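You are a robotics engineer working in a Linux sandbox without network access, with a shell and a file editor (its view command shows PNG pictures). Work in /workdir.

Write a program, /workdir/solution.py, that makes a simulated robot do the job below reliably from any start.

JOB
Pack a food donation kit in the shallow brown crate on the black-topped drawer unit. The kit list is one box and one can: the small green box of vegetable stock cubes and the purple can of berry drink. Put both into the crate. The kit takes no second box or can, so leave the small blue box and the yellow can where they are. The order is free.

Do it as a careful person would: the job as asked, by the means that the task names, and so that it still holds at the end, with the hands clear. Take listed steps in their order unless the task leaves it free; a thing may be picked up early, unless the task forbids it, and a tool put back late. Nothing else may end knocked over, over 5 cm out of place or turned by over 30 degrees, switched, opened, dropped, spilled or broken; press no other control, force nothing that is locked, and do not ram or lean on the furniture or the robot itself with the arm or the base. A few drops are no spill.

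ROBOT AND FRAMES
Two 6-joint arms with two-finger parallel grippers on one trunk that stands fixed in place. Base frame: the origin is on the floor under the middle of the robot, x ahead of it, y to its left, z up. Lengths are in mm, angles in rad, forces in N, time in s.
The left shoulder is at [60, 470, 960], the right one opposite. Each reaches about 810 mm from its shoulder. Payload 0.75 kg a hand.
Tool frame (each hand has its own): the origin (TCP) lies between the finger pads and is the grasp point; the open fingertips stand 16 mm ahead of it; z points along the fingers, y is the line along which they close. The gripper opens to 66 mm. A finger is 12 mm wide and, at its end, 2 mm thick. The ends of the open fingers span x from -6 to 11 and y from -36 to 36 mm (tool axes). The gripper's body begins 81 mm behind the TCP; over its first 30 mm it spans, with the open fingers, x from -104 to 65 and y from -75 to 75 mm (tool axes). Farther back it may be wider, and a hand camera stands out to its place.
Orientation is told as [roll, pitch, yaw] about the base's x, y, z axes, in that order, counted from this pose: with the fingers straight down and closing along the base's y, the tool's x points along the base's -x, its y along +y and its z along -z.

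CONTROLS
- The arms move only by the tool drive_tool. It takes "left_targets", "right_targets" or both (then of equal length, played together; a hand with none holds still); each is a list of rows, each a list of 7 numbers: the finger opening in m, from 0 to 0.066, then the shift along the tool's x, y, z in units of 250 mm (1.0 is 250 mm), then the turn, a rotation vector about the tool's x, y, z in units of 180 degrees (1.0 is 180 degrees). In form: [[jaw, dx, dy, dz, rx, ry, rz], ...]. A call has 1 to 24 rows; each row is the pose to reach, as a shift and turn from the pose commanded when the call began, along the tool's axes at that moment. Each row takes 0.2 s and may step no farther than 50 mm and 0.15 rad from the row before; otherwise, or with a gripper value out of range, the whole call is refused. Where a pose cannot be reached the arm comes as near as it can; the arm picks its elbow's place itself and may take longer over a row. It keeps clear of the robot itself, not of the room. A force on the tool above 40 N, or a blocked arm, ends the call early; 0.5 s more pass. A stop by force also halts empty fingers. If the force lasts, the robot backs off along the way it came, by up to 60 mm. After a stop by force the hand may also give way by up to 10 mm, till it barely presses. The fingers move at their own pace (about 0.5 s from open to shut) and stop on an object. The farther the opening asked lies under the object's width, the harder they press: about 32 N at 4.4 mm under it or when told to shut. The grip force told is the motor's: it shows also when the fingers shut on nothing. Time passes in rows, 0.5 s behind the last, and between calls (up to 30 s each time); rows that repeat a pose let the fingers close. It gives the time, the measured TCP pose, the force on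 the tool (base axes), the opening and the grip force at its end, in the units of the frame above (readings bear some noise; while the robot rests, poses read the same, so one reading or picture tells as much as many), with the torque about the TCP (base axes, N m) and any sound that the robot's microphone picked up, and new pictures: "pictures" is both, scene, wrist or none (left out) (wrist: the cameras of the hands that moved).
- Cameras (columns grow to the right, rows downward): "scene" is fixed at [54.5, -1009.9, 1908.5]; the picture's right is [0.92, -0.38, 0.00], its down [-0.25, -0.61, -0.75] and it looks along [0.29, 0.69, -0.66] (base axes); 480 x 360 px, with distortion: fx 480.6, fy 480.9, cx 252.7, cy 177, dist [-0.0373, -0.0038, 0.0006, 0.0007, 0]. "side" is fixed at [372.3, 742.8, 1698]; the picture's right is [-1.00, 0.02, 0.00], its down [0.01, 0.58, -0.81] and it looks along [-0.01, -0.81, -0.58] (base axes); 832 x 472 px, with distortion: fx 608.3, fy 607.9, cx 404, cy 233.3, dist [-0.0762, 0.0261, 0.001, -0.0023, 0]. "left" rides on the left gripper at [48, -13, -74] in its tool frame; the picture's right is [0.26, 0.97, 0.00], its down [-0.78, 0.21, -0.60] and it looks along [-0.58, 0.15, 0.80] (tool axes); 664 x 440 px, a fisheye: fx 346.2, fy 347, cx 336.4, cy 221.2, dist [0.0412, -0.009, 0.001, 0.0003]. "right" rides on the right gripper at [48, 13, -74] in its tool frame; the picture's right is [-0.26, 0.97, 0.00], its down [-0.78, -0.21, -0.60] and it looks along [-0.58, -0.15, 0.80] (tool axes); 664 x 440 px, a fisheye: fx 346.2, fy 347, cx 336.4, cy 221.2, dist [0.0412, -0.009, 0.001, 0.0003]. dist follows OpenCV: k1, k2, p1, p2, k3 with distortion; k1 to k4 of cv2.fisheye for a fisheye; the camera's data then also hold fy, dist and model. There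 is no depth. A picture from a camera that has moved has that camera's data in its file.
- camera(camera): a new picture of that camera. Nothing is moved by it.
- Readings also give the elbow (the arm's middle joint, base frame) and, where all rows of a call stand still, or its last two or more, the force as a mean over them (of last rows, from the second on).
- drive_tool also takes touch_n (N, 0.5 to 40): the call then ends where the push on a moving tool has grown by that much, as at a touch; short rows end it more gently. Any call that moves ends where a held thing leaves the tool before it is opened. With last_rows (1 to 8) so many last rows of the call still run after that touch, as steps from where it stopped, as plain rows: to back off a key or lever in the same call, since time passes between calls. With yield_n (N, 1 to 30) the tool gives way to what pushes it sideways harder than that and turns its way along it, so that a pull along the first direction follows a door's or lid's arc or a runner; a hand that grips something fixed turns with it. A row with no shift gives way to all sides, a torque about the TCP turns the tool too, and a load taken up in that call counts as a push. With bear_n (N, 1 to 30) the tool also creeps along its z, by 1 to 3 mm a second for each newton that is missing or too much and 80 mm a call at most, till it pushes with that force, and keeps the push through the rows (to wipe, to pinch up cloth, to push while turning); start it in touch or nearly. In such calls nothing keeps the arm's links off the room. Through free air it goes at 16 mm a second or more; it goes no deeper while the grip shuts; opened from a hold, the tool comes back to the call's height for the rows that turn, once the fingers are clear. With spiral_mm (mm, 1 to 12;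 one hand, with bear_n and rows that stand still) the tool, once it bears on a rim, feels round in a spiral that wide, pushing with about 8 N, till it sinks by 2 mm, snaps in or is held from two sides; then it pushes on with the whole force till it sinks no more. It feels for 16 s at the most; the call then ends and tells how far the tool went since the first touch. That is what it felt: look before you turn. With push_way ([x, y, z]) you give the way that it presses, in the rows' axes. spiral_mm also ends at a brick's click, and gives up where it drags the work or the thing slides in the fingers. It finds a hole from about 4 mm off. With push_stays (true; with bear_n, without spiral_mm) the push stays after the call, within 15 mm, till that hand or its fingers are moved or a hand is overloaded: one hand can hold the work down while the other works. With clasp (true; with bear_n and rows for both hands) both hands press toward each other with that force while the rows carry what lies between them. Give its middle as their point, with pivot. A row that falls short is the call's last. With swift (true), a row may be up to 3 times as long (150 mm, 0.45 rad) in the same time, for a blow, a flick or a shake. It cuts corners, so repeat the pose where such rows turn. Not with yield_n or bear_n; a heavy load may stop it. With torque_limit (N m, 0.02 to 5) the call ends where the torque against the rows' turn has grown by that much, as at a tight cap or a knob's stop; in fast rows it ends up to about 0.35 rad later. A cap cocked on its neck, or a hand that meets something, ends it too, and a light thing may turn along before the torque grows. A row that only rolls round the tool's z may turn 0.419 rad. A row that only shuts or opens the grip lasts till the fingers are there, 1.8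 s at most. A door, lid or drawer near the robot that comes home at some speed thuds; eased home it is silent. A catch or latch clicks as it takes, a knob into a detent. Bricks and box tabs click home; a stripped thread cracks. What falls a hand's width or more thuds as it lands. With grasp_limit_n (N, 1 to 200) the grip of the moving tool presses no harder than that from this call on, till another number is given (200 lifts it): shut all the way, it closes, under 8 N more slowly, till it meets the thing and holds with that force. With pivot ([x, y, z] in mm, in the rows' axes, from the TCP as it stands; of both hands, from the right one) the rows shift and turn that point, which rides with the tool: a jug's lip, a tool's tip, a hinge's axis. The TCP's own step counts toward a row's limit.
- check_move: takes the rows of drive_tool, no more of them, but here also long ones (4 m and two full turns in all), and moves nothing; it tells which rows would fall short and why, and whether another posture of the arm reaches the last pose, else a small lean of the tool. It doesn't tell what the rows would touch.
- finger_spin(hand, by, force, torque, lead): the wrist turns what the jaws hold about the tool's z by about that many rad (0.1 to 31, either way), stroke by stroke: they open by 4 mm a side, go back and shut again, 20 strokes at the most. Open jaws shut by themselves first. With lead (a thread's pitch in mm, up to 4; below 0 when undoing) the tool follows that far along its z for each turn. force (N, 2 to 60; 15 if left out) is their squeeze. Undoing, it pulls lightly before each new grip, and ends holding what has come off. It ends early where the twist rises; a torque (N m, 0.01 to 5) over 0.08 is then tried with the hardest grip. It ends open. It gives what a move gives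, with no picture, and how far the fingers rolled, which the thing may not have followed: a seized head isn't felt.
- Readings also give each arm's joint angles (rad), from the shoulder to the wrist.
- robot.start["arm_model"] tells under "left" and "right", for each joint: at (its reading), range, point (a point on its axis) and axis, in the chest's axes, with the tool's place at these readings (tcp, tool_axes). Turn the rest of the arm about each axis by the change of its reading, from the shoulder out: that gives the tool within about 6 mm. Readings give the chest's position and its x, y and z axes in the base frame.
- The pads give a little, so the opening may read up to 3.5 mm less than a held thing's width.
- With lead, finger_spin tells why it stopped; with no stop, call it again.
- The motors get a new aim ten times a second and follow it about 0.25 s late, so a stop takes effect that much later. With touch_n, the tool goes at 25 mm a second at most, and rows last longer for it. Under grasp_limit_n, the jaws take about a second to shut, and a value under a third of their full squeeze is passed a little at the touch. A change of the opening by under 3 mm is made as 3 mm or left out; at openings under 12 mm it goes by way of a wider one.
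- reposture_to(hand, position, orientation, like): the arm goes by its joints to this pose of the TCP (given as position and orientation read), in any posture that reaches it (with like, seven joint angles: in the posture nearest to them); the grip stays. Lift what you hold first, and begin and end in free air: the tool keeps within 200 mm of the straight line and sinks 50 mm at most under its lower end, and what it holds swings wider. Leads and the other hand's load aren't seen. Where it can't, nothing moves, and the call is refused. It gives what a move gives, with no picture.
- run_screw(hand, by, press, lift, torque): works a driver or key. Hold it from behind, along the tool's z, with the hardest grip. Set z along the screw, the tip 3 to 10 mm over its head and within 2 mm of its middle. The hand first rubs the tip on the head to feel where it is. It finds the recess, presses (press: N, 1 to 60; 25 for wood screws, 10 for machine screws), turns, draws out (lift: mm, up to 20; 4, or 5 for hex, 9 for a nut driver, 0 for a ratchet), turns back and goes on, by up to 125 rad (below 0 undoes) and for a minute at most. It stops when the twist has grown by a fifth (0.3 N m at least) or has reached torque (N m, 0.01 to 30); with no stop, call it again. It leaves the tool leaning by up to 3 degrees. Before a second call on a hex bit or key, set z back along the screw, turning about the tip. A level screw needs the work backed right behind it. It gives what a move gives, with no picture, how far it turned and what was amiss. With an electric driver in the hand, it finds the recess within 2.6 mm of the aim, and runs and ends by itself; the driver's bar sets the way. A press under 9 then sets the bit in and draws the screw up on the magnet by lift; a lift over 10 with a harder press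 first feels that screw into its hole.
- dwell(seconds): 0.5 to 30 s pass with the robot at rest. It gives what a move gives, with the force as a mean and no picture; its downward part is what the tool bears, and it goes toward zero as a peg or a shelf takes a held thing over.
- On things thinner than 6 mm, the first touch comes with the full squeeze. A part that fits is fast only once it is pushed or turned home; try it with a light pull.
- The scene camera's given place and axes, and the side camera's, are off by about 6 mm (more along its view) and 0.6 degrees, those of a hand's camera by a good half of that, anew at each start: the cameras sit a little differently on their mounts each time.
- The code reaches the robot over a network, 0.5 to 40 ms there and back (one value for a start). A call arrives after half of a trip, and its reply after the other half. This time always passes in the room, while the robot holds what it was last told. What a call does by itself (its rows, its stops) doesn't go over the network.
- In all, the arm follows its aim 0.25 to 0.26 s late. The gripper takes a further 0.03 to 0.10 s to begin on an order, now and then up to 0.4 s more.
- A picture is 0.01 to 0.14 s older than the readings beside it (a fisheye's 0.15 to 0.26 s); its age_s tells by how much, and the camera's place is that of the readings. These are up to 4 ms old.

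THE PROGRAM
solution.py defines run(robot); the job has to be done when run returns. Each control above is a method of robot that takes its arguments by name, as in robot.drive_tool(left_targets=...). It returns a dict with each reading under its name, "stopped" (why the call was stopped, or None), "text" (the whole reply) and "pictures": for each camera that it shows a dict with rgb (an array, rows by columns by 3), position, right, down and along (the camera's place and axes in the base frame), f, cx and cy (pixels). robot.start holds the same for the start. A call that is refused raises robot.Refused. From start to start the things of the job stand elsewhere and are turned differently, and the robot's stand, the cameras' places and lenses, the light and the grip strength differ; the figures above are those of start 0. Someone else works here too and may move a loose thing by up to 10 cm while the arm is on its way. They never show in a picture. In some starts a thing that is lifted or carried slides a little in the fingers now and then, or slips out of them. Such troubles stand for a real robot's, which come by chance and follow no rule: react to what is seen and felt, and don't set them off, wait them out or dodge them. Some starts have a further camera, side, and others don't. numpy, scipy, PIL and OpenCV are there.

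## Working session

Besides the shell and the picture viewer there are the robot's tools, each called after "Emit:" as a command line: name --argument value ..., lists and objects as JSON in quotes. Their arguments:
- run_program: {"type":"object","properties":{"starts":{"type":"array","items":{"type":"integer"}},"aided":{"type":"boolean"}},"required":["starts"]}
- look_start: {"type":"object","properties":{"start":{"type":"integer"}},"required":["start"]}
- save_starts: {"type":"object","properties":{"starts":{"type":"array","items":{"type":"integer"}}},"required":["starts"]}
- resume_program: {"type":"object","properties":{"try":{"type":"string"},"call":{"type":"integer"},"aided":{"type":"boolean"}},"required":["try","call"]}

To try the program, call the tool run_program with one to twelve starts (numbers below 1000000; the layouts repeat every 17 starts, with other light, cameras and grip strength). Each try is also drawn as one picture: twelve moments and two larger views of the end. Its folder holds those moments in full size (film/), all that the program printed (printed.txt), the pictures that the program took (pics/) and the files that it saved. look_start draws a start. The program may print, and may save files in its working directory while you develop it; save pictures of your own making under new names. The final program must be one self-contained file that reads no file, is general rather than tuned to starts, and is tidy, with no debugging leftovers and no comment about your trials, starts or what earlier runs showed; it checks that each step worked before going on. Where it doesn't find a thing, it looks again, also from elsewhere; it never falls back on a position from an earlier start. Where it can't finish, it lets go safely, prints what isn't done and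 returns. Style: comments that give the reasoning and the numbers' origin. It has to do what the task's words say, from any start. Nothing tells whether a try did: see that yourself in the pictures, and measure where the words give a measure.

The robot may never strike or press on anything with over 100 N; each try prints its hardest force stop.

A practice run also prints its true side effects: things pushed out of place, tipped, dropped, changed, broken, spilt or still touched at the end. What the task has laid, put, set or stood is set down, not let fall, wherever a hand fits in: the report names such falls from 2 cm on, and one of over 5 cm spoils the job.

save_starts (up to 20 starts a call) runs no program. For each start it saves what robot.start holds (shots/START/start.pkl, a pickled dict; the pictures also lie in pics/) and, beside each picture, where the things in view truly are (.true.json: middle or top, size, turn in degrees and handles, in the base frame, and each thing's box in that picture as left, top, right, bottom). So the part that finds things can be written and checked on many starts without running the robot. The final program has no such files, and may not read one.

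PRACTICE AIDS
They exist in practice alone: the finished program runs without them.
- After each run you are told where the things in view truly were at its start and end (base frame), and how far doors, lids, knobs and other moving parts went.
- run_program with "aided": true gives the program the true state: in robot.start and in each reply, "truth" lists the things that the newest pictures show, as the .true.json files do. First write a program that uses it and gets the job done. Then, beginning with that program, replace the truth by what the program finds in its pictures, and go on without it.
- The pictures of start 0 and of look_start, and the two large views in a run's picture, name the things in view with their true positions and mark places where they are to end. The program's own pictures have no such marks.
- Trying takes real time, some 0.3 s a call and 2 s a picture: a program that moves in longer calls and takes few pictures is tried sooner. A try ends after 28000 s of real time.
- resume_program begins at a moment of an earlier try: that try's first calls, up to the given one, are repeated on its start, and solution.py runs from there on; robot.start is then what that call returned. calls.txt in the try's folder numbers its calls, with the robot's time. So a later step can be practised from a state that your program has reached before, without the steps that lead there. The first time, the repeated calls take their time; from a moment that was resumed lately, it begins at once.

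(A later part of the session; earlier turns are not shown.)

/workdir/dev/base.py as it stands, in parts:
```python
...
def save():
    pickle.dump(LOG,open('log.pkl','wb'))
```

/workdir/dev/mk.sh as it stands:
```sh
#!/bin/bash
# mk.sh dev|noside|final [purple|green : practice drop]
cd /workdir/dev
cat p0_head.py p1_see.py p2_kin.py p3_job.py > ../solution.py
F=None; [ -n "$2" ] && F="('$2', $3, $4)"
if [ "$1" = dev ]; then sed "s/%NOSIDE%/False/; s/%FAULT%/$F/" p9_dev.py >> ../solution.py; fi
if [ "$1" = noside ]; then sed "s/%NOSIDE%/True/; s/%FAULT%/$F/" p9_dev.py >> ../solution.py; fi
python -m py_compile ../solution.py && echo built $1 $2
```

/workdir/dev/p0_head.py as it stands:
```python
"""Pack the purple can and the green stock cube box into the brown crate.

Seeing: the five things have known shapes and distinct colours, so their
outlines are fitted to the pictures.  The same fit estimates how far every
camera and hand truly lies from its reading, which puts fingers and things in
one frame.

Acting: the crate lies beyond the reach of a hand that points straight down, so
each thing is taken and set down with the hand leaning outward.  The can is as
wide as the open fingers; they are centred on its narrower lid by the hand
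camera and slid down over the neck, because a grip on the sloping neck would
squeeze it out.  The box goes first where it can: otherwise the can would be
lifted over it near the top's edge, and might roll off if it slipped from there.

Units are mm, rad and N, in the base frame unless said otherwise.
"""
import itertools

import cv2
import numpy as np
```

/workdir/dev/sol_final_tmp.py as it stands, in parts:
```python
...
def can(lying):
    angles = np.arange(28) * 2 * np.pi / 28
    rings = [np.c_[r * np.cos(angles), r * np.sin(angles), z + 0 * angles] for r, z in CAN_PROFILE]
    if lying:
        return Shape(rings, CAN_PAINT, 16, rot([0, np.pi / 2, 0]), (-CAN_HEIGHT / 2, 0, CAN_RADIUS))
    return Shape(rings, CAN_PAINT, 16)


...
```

View /workdir/runs/033_start127/film.png

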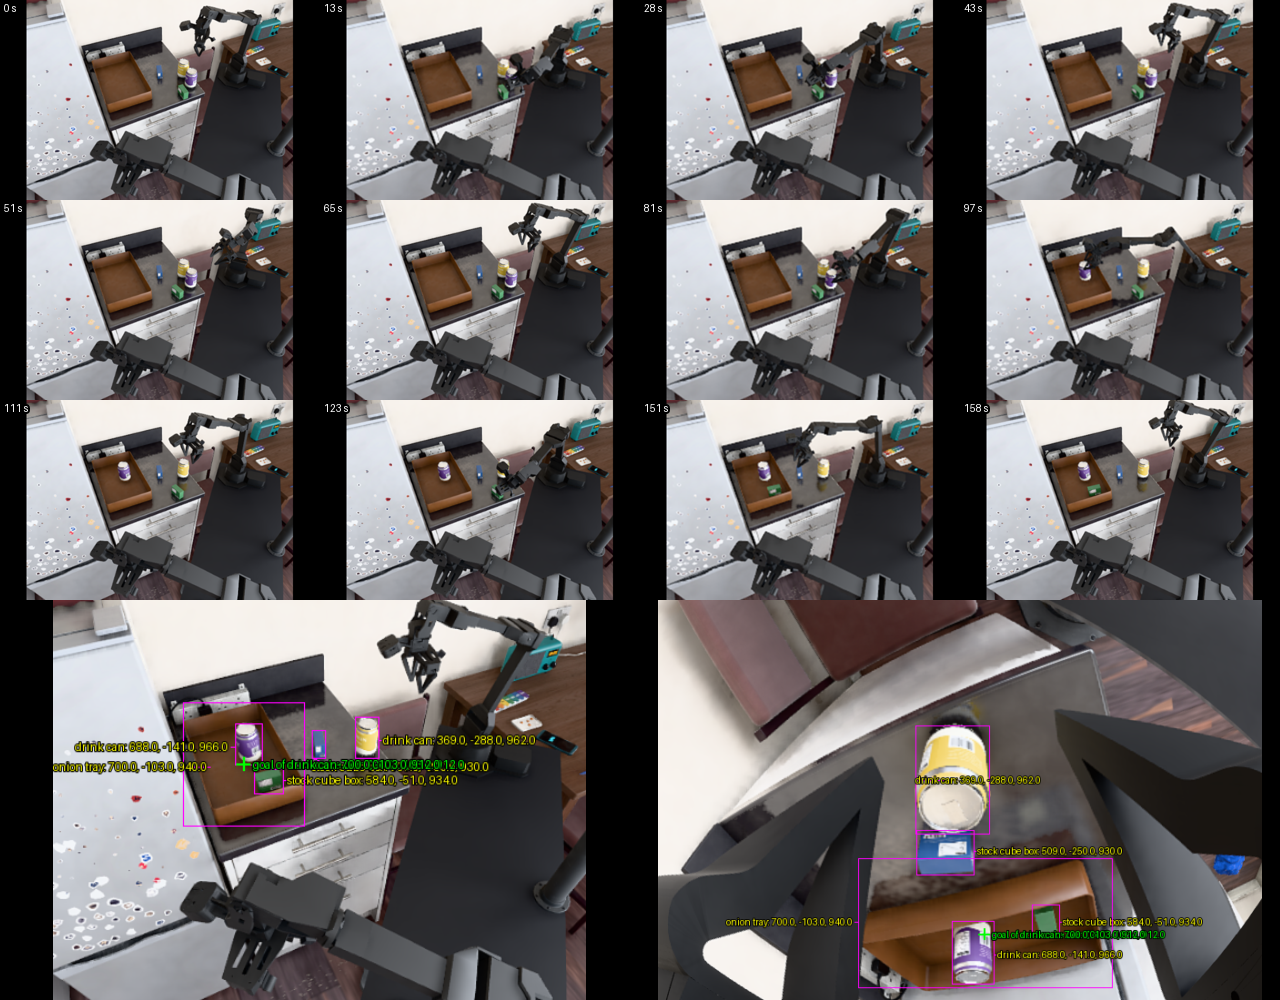

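```bash
cd /workdir/runs/033_start127; awk '{printf "%s:%s:%s  ", $1,$2,substr($4,1,3)}' calls.txt; echo; ls pics | grep -E "right.png" | tr '\n' ' '
python - <<'E'
import numpy as np
# start: box(x,y,z,turn), crate(x,y,turn), can(x,y,z,turn), crate at start
D={114:((525,39,934,-132),(612,18,-133),(580,-16,966,46),(612,18)),115:((552,-93,934,-142),(671,-117,-129),(613,-140,966,24),(671,-117)),
116:((523,-35,934,43),(596,-30,44),(631,-131,966,43),(596,-30)),117:((556,-1,934,44),(675,-38,45),(604,-42,942,-52),(660,-54)),
118:((514,-26,934,-136),(630,-56,50),(579,-72,966,49),(630,-56)),119:((517,-56,934,-138),(630,-97,54),(586,-107,966,0),(629,-98)),
120:((589,-130,934,31),(532,-97,-138),(522,-48,966,0),(532,-98)),121:((531,-86,944,-123),(674,-95,56),(666,-159,966,0),(674,-95)),
122:((596,-45,934,-142),(631,-9,39),(668,-141,966,0),(631,-8)),123:((499,-13,934,-133),(620,-47,-132),(614,-101,966,0),(619,-47)),
124:((523,5,934,-134),(574,26,-135),(588,-46,966,0),(574,25)),125:((566,-78,934,37),(609,-153,46),(645,-182,966,0),(609,-153)),
126:((516,424,934,-6),(446,406,-94),(370,437,966,0),(446,406)),127:((584,-51,934,39),(700,-103,-136),(688,-141,966,0),(700,-103)),
128:((520,-95,934,-141),(606,-140,47),(638,-159,966,0),(606,-141)),129:((492,-39,934,-135),(607,-76,-131),(551,-88,966,0),(607,-76)),
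130:((531,20,934,46),(646,-23,-133),(588,-37,966,0),(646,-23)),2041:((530,-140,934,34),(532,-97,-138),(488,-5,966,0),(532,-98)),
3064:((503,-7,934,-134),(620,-46,-132),(566,-56,966,0),(619,-46)),40073:((500,-7,934,-133),(620,-47,-132),(574,-67,966,0),(619,-47)),
50094:((531,23,934,-133),(612,18,-133),(624,-61,966,0),(612,18)),612345:((525,5,934,-134),(574,25,-135),(587,-47,966,0),(574,25)),
777001:((522,-27,934,-136),(630,-56,50),(589,-81,966,0),(630,-56)),901234:((553,-95,934,-143),(671,-117,-129),(627,-150,966,0),(671,-117))}
for s,(b,c,k,c0) in D.items():
    t=np.radians(c[2]); R=np.array([[np.cos(t),-np.sin(t)],[np.sin(t),np.cos(t)]])
    ins=lambda p:(np.array([125,200])-abs((np.array(p[:2])-c[:2])@R)).min()
    print(s,s%17,'box middle %.0f mm inside, z %d; can middle %.0f mm inside, z %d; crate moved %.0f'%(ins(b),b[2],ins(k),k[2],np.hypot(c[0]-c0[0],c[1]-c0[1])))
E
```

```text
1:4.0:dri  2:5.0:dwe  3:5.0:cam  4:5.1:cam  5:5.1:cam  6:7.3:dri  7:12.7:dri  8:13.4:dri  9:14.4:dwe  10:14.4:cam  11:14.4:cam  12:16.0:dri  13:16.7:dri  14:17.7:dwe  15:17.7:cam  16:17.8:cam  17:19.9:dri  18:22.8:dri  19:24.6:dri  20:27.0:dri  21:28.3:dri  22:29.0:dri  23:30.7:dri  24:32.0:dri  25:36.0:dri  26:37.0:dwe  27:37.0:cam  28:37.0:cam  29:37.1:cam  30:39.6:dri  31:41.8:dri  32:42.8:dwe  33:42.8:cam  34:42.8:cam  35:42.9:cam  36:47.0:dri  37:49.5:dri  38:50.5:dwe  39:50.5:cam  40:50.6:cam  41:52.2:dri  42:53.0:dri  43:54.0:dwe  44:54.0:cam  45:54.1:cam  46:55.9:dri  47:58.0:dri  48:58.7:dri  49:60.8:dri  50:61.9:dri  51:64.2:dri  52:65.2:dwe  53:65.2:cam  54:65.3:cam  55:65.3:cam  56:69.3:dri  57:71.8:dri  58:72.8:dwe  59:72.8:cam  60:72.9:cam  61:74.7:dri  62:75.7:dwe  63:75.7:cam  64:75.8:cam  65:77.8:dri  66:78.5:dri  67:81.0:dri  68:81.7:dri  69:82.8:dri  70:85.3:dri  71:90.0:dri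  72:91.0:dwe  73:91.0:cam  74:91.1:cam  75:91.1:cam  76:93.4:dri  77:94.7:dri  78:95.8:dri  79:96.9:dri  80:98.9:dri  81:100.0:dri  82:100.7:dri  83:102.8:dri  84:104.5:dri  85:105.5:dwe  86:105.5:cam  87:105.6:cam  88:105.6:cam  89:109.8:dri  90:110.8:dwe  91:110.8:cam  92:110.9:cam  93:110.9:cam  94:113.7:dri  95:118.5:dri  96:119.5:dwe  97:119.5:cam  98:119.5:cam  99:121.4:dri  100:122.1:dri  101:123.1:dwe  102:123.1:cam  103:123.2:cam  104:125.8:dri  105:128.7:dri  106:130.0:dri  107:133.7:dri  108:134.7:dwe  109:134.8:cam  110:134.8:cam  111:134.8:cam  112:136.7:dri  113:138.0:dri  114:139.1:dri  115:140.2:dri  116:141.1:dri  117:141.8:dri  118:142.5:dri  119:143.2:dri  120:144.8:dri  121:146.1:dri  122:148.0:dri  123:149.5:dri  124:151.2:dri  125:152.2:dwe  126:152.3:cam  127:152.3:cam  128:152.3:cam  129:157.1:dri  130:158.1:dwe  131:158.1:cam  132:158.1:cam  133:158.1:cam  
000_right.png 004_right.png 012_right.png 017_right.png 032_right.png 039_right.png 046_right.png 051_right.png 061_right.png 068_right.png 072_right.png 084_right.png 099_right.png 104_right.png 111_right.png 116_right.png 124_right.png 143_right.png 148_right.png 114 12 box middle 81 mm inside, z 934; can middle 78 mm inside, z 966; crate moved 0
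115 13 box middle 69 mm inside, z 934; can middle 71 mm inside, z 966; crate moved 0
116 14 box middle 69 mm inside, z 934; can middle 80 mm inside, z 966; crate moved 0
117 15 box middle 67 mm inside, z 934; can middle 72 mm inside, z 942; crate moved 22
118 16 box middle 73 mm inside, z 934; can middle 80 mm inside, z 966; crate moved 0
119 0 box middle 84 mm inside, z 934; can middle 91 mm inside, z 966; crate moved 1
120 1 box middle 105 mm inside, z 934; can middle 100 mm inside, z 966; crate moved 1
121 2 box middle 52 mm inside, z 944; can middle 67 mm inside, z 966; crate moved 0
122 3 box middle 75 mm inside, z 934; can middle 71 mm inside, z 966; crate moved 1
123 4 box middle 69 mm inside, z 934; can middle 81 mm inside, z 966; crate moved 1
124 5 box middle 74 mm inside, z 934; can middle 84 mm inside, z 966; crate moved 1
125 6 box middle 101 mm inside, z 934; can middle 121 mm inside, z 966; crate moved 0
126 7 box middle 102 mm inside, z 934; can middle 99 mm inside, z 966; crate moved 0
127 8 box middle 78 mm inside, z 934; can middle 90 mm inside, z 966; crate moved 0
128 9 box middle 99 mm inside, z 934; can middle 117 mm inside, z 966; crate moved 1
129 10 box middle 77 mm inside, z 934; can middle 79 mm inside, z 966; crate moved 0
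130 11 box middle 78 mm inside, z 934; can middle 75 mm inside, z 966; crate moved 0
2041 1 box middle 95 mm inside, z 934; can middle 96 mm inside, z 966; crate moved 1
3064 4 box middle 76 mm inside, z 934; can middle 81 mm inside, z 966; crate moved 1
40073 4 box middle 74 mm inside, z 934; can middle 79 mm inside, z 966; crate moved 1
50094 12 box middle 73 mm inside, z 934; can middle 75 mm inside, z 966; crate moved 0
612345 5 box middle 76 mm inside, z 934; can middle 83 mm inside, z 966; crate moved 0
777001 16 box middle 78 mm inside, z 934; can middle 79 mm inside, z 966; crate moved 0
901234 13 box middle 68 mm inside, z 934; can middle 72 mm inside, z 966; crate moved 0
```

```bash
cd /workdir && cat > solution.py <<'E'
import numpy as np
from PIL import Image
def run(robot):
    r = robot.start
    print({k: r[k] for k in r if k.startswith('right_') and 'elbow' not in k}, r.get('t'), r.get('stopped'))
    robot.dwell(seconds=0.5)
    for c in ('right','side','scene'):
        Image.fromarray(np.asarray(robot.camera(camera=c)['pictures'][c]['rgb'],np.uint8)).save('my_%s.png'%c)
E
```

```text
(no output)
```

Emit:
resume_program --try "033_start127" --call 46

```text
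start 127: the program ran to its end; ended at 57 s after 4 calls; force stops 0; side effects: none; picture: runs/034_start127/film.png
truly, at the start (base frame, mm): stock cube box middle [324.0, -134.0, 930.0], turned -46.0 degrees; onion tray middle [700.0, -103.0, 940.0], turned -136.0 degrees; drink can middle [303.0, -221.0, 962.0], turned 98.0 degrees; stock cube box middle [509.0, -250.0, 930.0], turned 117.0 degrees; drink can middle [369.0, -288.0, 962.0], turned 135.0 degrees
truly, at the end (base frame, mm): stock cube box middle [354.0, -125.0, 930.0], turned -32.0 degrees; onion tray middle [700.0, -103.0, 940.0], turned -136.0 degrees; drink can middle [303.0, -221.0, 962.0], turned 98.0 degrees; stock cube box middle [509.0, -250.0, 930.0], turned 117.0 degrees; drink can middle [369.0, -288.0, 962.0], turned 135.0 degrees; top kitchen drawer middle [556.0, -151.0, 784.0], slid to 0.0 (shut 0.0, open 400.0)
truly, parts that move: top kitchen drawer slides from 0 (shut) to 400 (open) mm: 0 at the start, 0 to 0 on the way, 0 at the end; second kitchen drawer slides from 0 (shut) to 400 (open) mm: 0 at the start, 0 to 0 on the way, 0 at the end
{'right_position': [291.2, -230.1, 1035.3], 'right_orientation': [0.075, -0.716, 0.339], 'right_wrist_force': [-6.9, -8.2, -4.1], 'right_wrist_torque': [-0.34, 0.0, -0.16], 'right_grip_width': 66.0, 'right_gripper_force': 0.1, 'right_joint angles': [1.018, -0.45, 0.0, 2.257, -0.529, 0.771, 0.929]} 55.9 None
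```

Emit:
resume_program --try "033_start127" --call 47

```text
start 127: the program ran to its end; ended at 59 s after 4 calls; force stops 1, the hardest at 40 N; side effects: drink is still touched; picture: runs/035_start127/film.png
truly, at the start (base frame, mm): stock cube box middle [324.0, -134.0, 930.0], turned -46.0 degrees; onion tray middle [700.0, -103.0, 940.0], turned -136.0 degrees; drink can middle [303.0, -221.0, 962.0], turned 98.0 degrees; stock cube box middle [509.0, -250.0, 930.0], turned 117.0 degrees; drink can middle [369.0, -288.0, 962.0], turned 135.0 degrees
truly, at the end (base frame, mm): stock cube box middle [354.0, -125.0, 930.0], turned -32.0 degrees; onion tray middle [700.0, -103.0, 940.0], turned -136.0 degrees; drink can middle [303.0, -221.0, 963.0], turned 98.0 degrees; stock cube box middle [509.0, -250.0, 930.0], turned 117.0 degrees; drink can middle [369.0, -288.0, 962.0], turned 135.0 degrees; top kitchen drawer middle [556.0, -151.0, 784.0], slid to 0.0 (shut 0.0, open 400.0)
truly, parts that move: top kitchen drawer slides from 0 (shut) to 400 (open) mm: 0 at the start, 0 to 0 on the way, 0 at the end
{'right_position': [304.6, -218.9, 1030.5], 'right_orientation': [0.087, -0.834, 0.391], 'right_wrist_force': [1.3, -5.9, -2.5], 'right_wrist_torque': [0.25, -0.1, 0.22], 'right_grip_width': 66.0, 'right_gripper_force': 0.1, 'right_joint angles': [1.0, -0.435, 0.0, 2.321, -0.682, 0.592, 1.016]} 58.0 stopped in row 9 (right hand): the force on the tool passed its limit at 40 N (the readings are from after the stop); the commanded pose is now the measured one
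```

```bash
cd /workdir/dev && ./mk.sh final && md5sum ../solution.py; ls /workdir/runs | tail -3
```

```text
built final
cbc8b6947e82e8c7ac36e7cf1bfc07ba  ../solution.py
033_start901234
034_start127
035_start127
```

```bash
cd /workdir/runs && python - <<'E'
import cv2,numpy as np,glob
n=['033_start127/pics/051_right.png','034_start127/my_right.png','035_start127/my_right.png','035_start127/my_side.png']
ims=[]
for a in n:
    im=cv2.imread(a)
    if im is None: print('missing',a, glob.glob(a.split('/')[0]+'/*')); im=np.zeros((440,664,3),np.uint8)
    im=cv2.resize(im,(664,440)); cv2.putText(im,a,(5,20),0,.7,(0,255,0),2); ims.append(im)
cv2.imwrite('/workdir/dev/t.png',np.vstack([np.hstack(ims[i:i+2]) for i in (0,2)]))
E
```

```text
(no output)
```

View /workdir/dev/t.png

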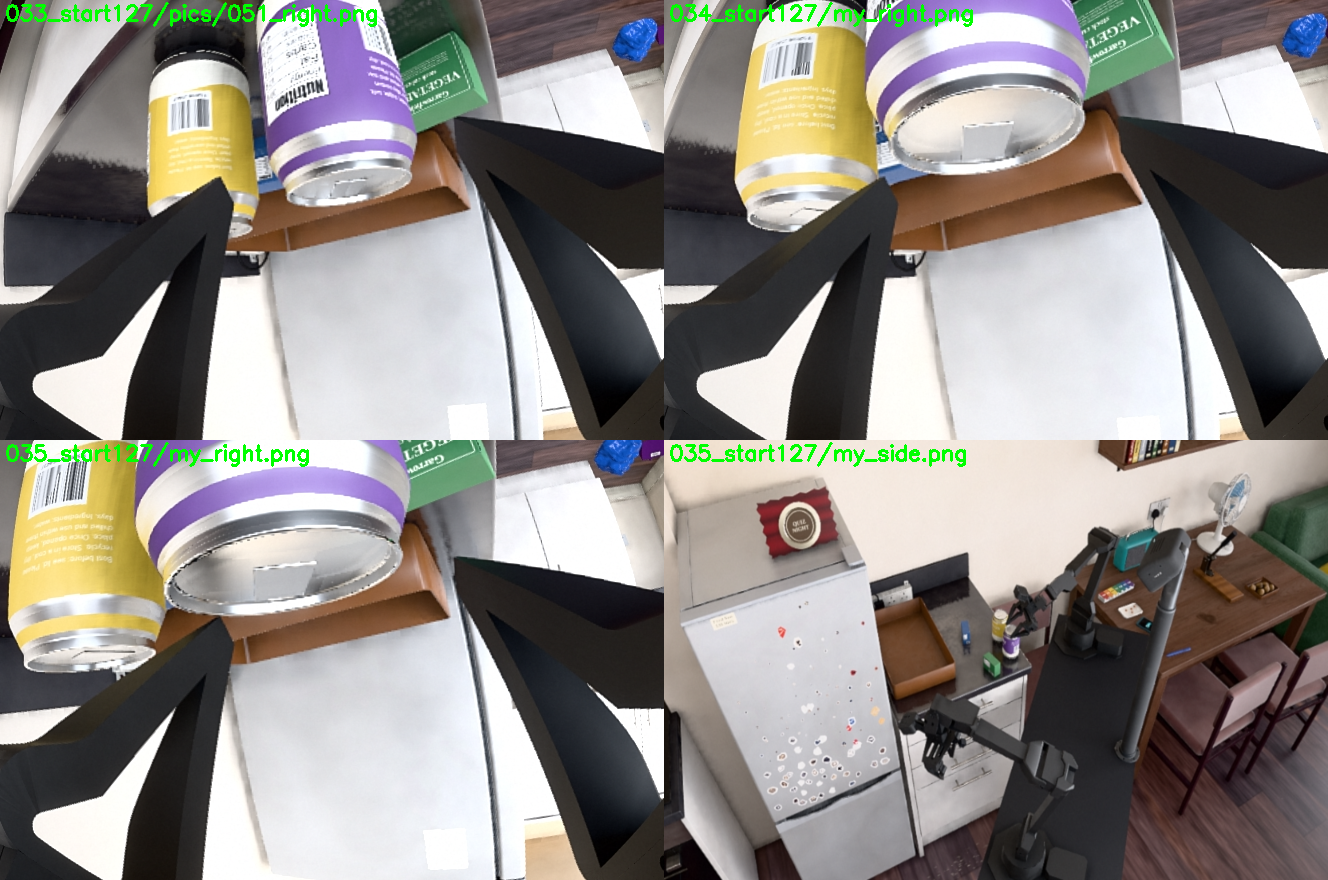

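```bash
cd /workdir && md5sum solution.py runs/033_start901234/solution.py runs/025_start114/solution.py && grep -c "slipped out" runs/025_start*/printed.txt runs/033_start*/printed.txt | grep -v ":0" ; tail -18 solution.py
```

```text
cbc8b6947e82e8c7ac36e7cf1bfc07ba  solution.py
cbc8b6947e82e8c7ac36e7cf1bfc07ba  runs/033_start901234/solution.py
cbc8b6947e82e8c7ac36e7cf1bfc07ba  runs/025_start114/solution.py
runs/025_start117/printed.txt:4
runs/025_start121/printed.txt:1
runs/033_start126/printed.txt:1
runs/033_start127/printed.txt:1
runs/033_start3064/printed.txt:1
        self.packed = {name for name in self.packed if self.in_crate(name)}


def run(robot):
    packer = Packer(robot)
    for _ in range(2):
        packer.choose_hand()
        for name in ("green", "purple", "green"):       # the box may have to wait for the can
            if name not in packer.packed:
                packer.pack(name)
        packer.attempt("the arm", packer.review)
        if len(packer.packed) == len(KIT):
            break
    for name in KIT:
        print(f"Done: {KIT[name]} is in the crate." if name in packer.packed
              else f"Not done: {KIT[name]} isn't in the crate.")
    if packer.crate_astray():
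        print("Not done: the crate has been shoved and isn't back in its place.")
```

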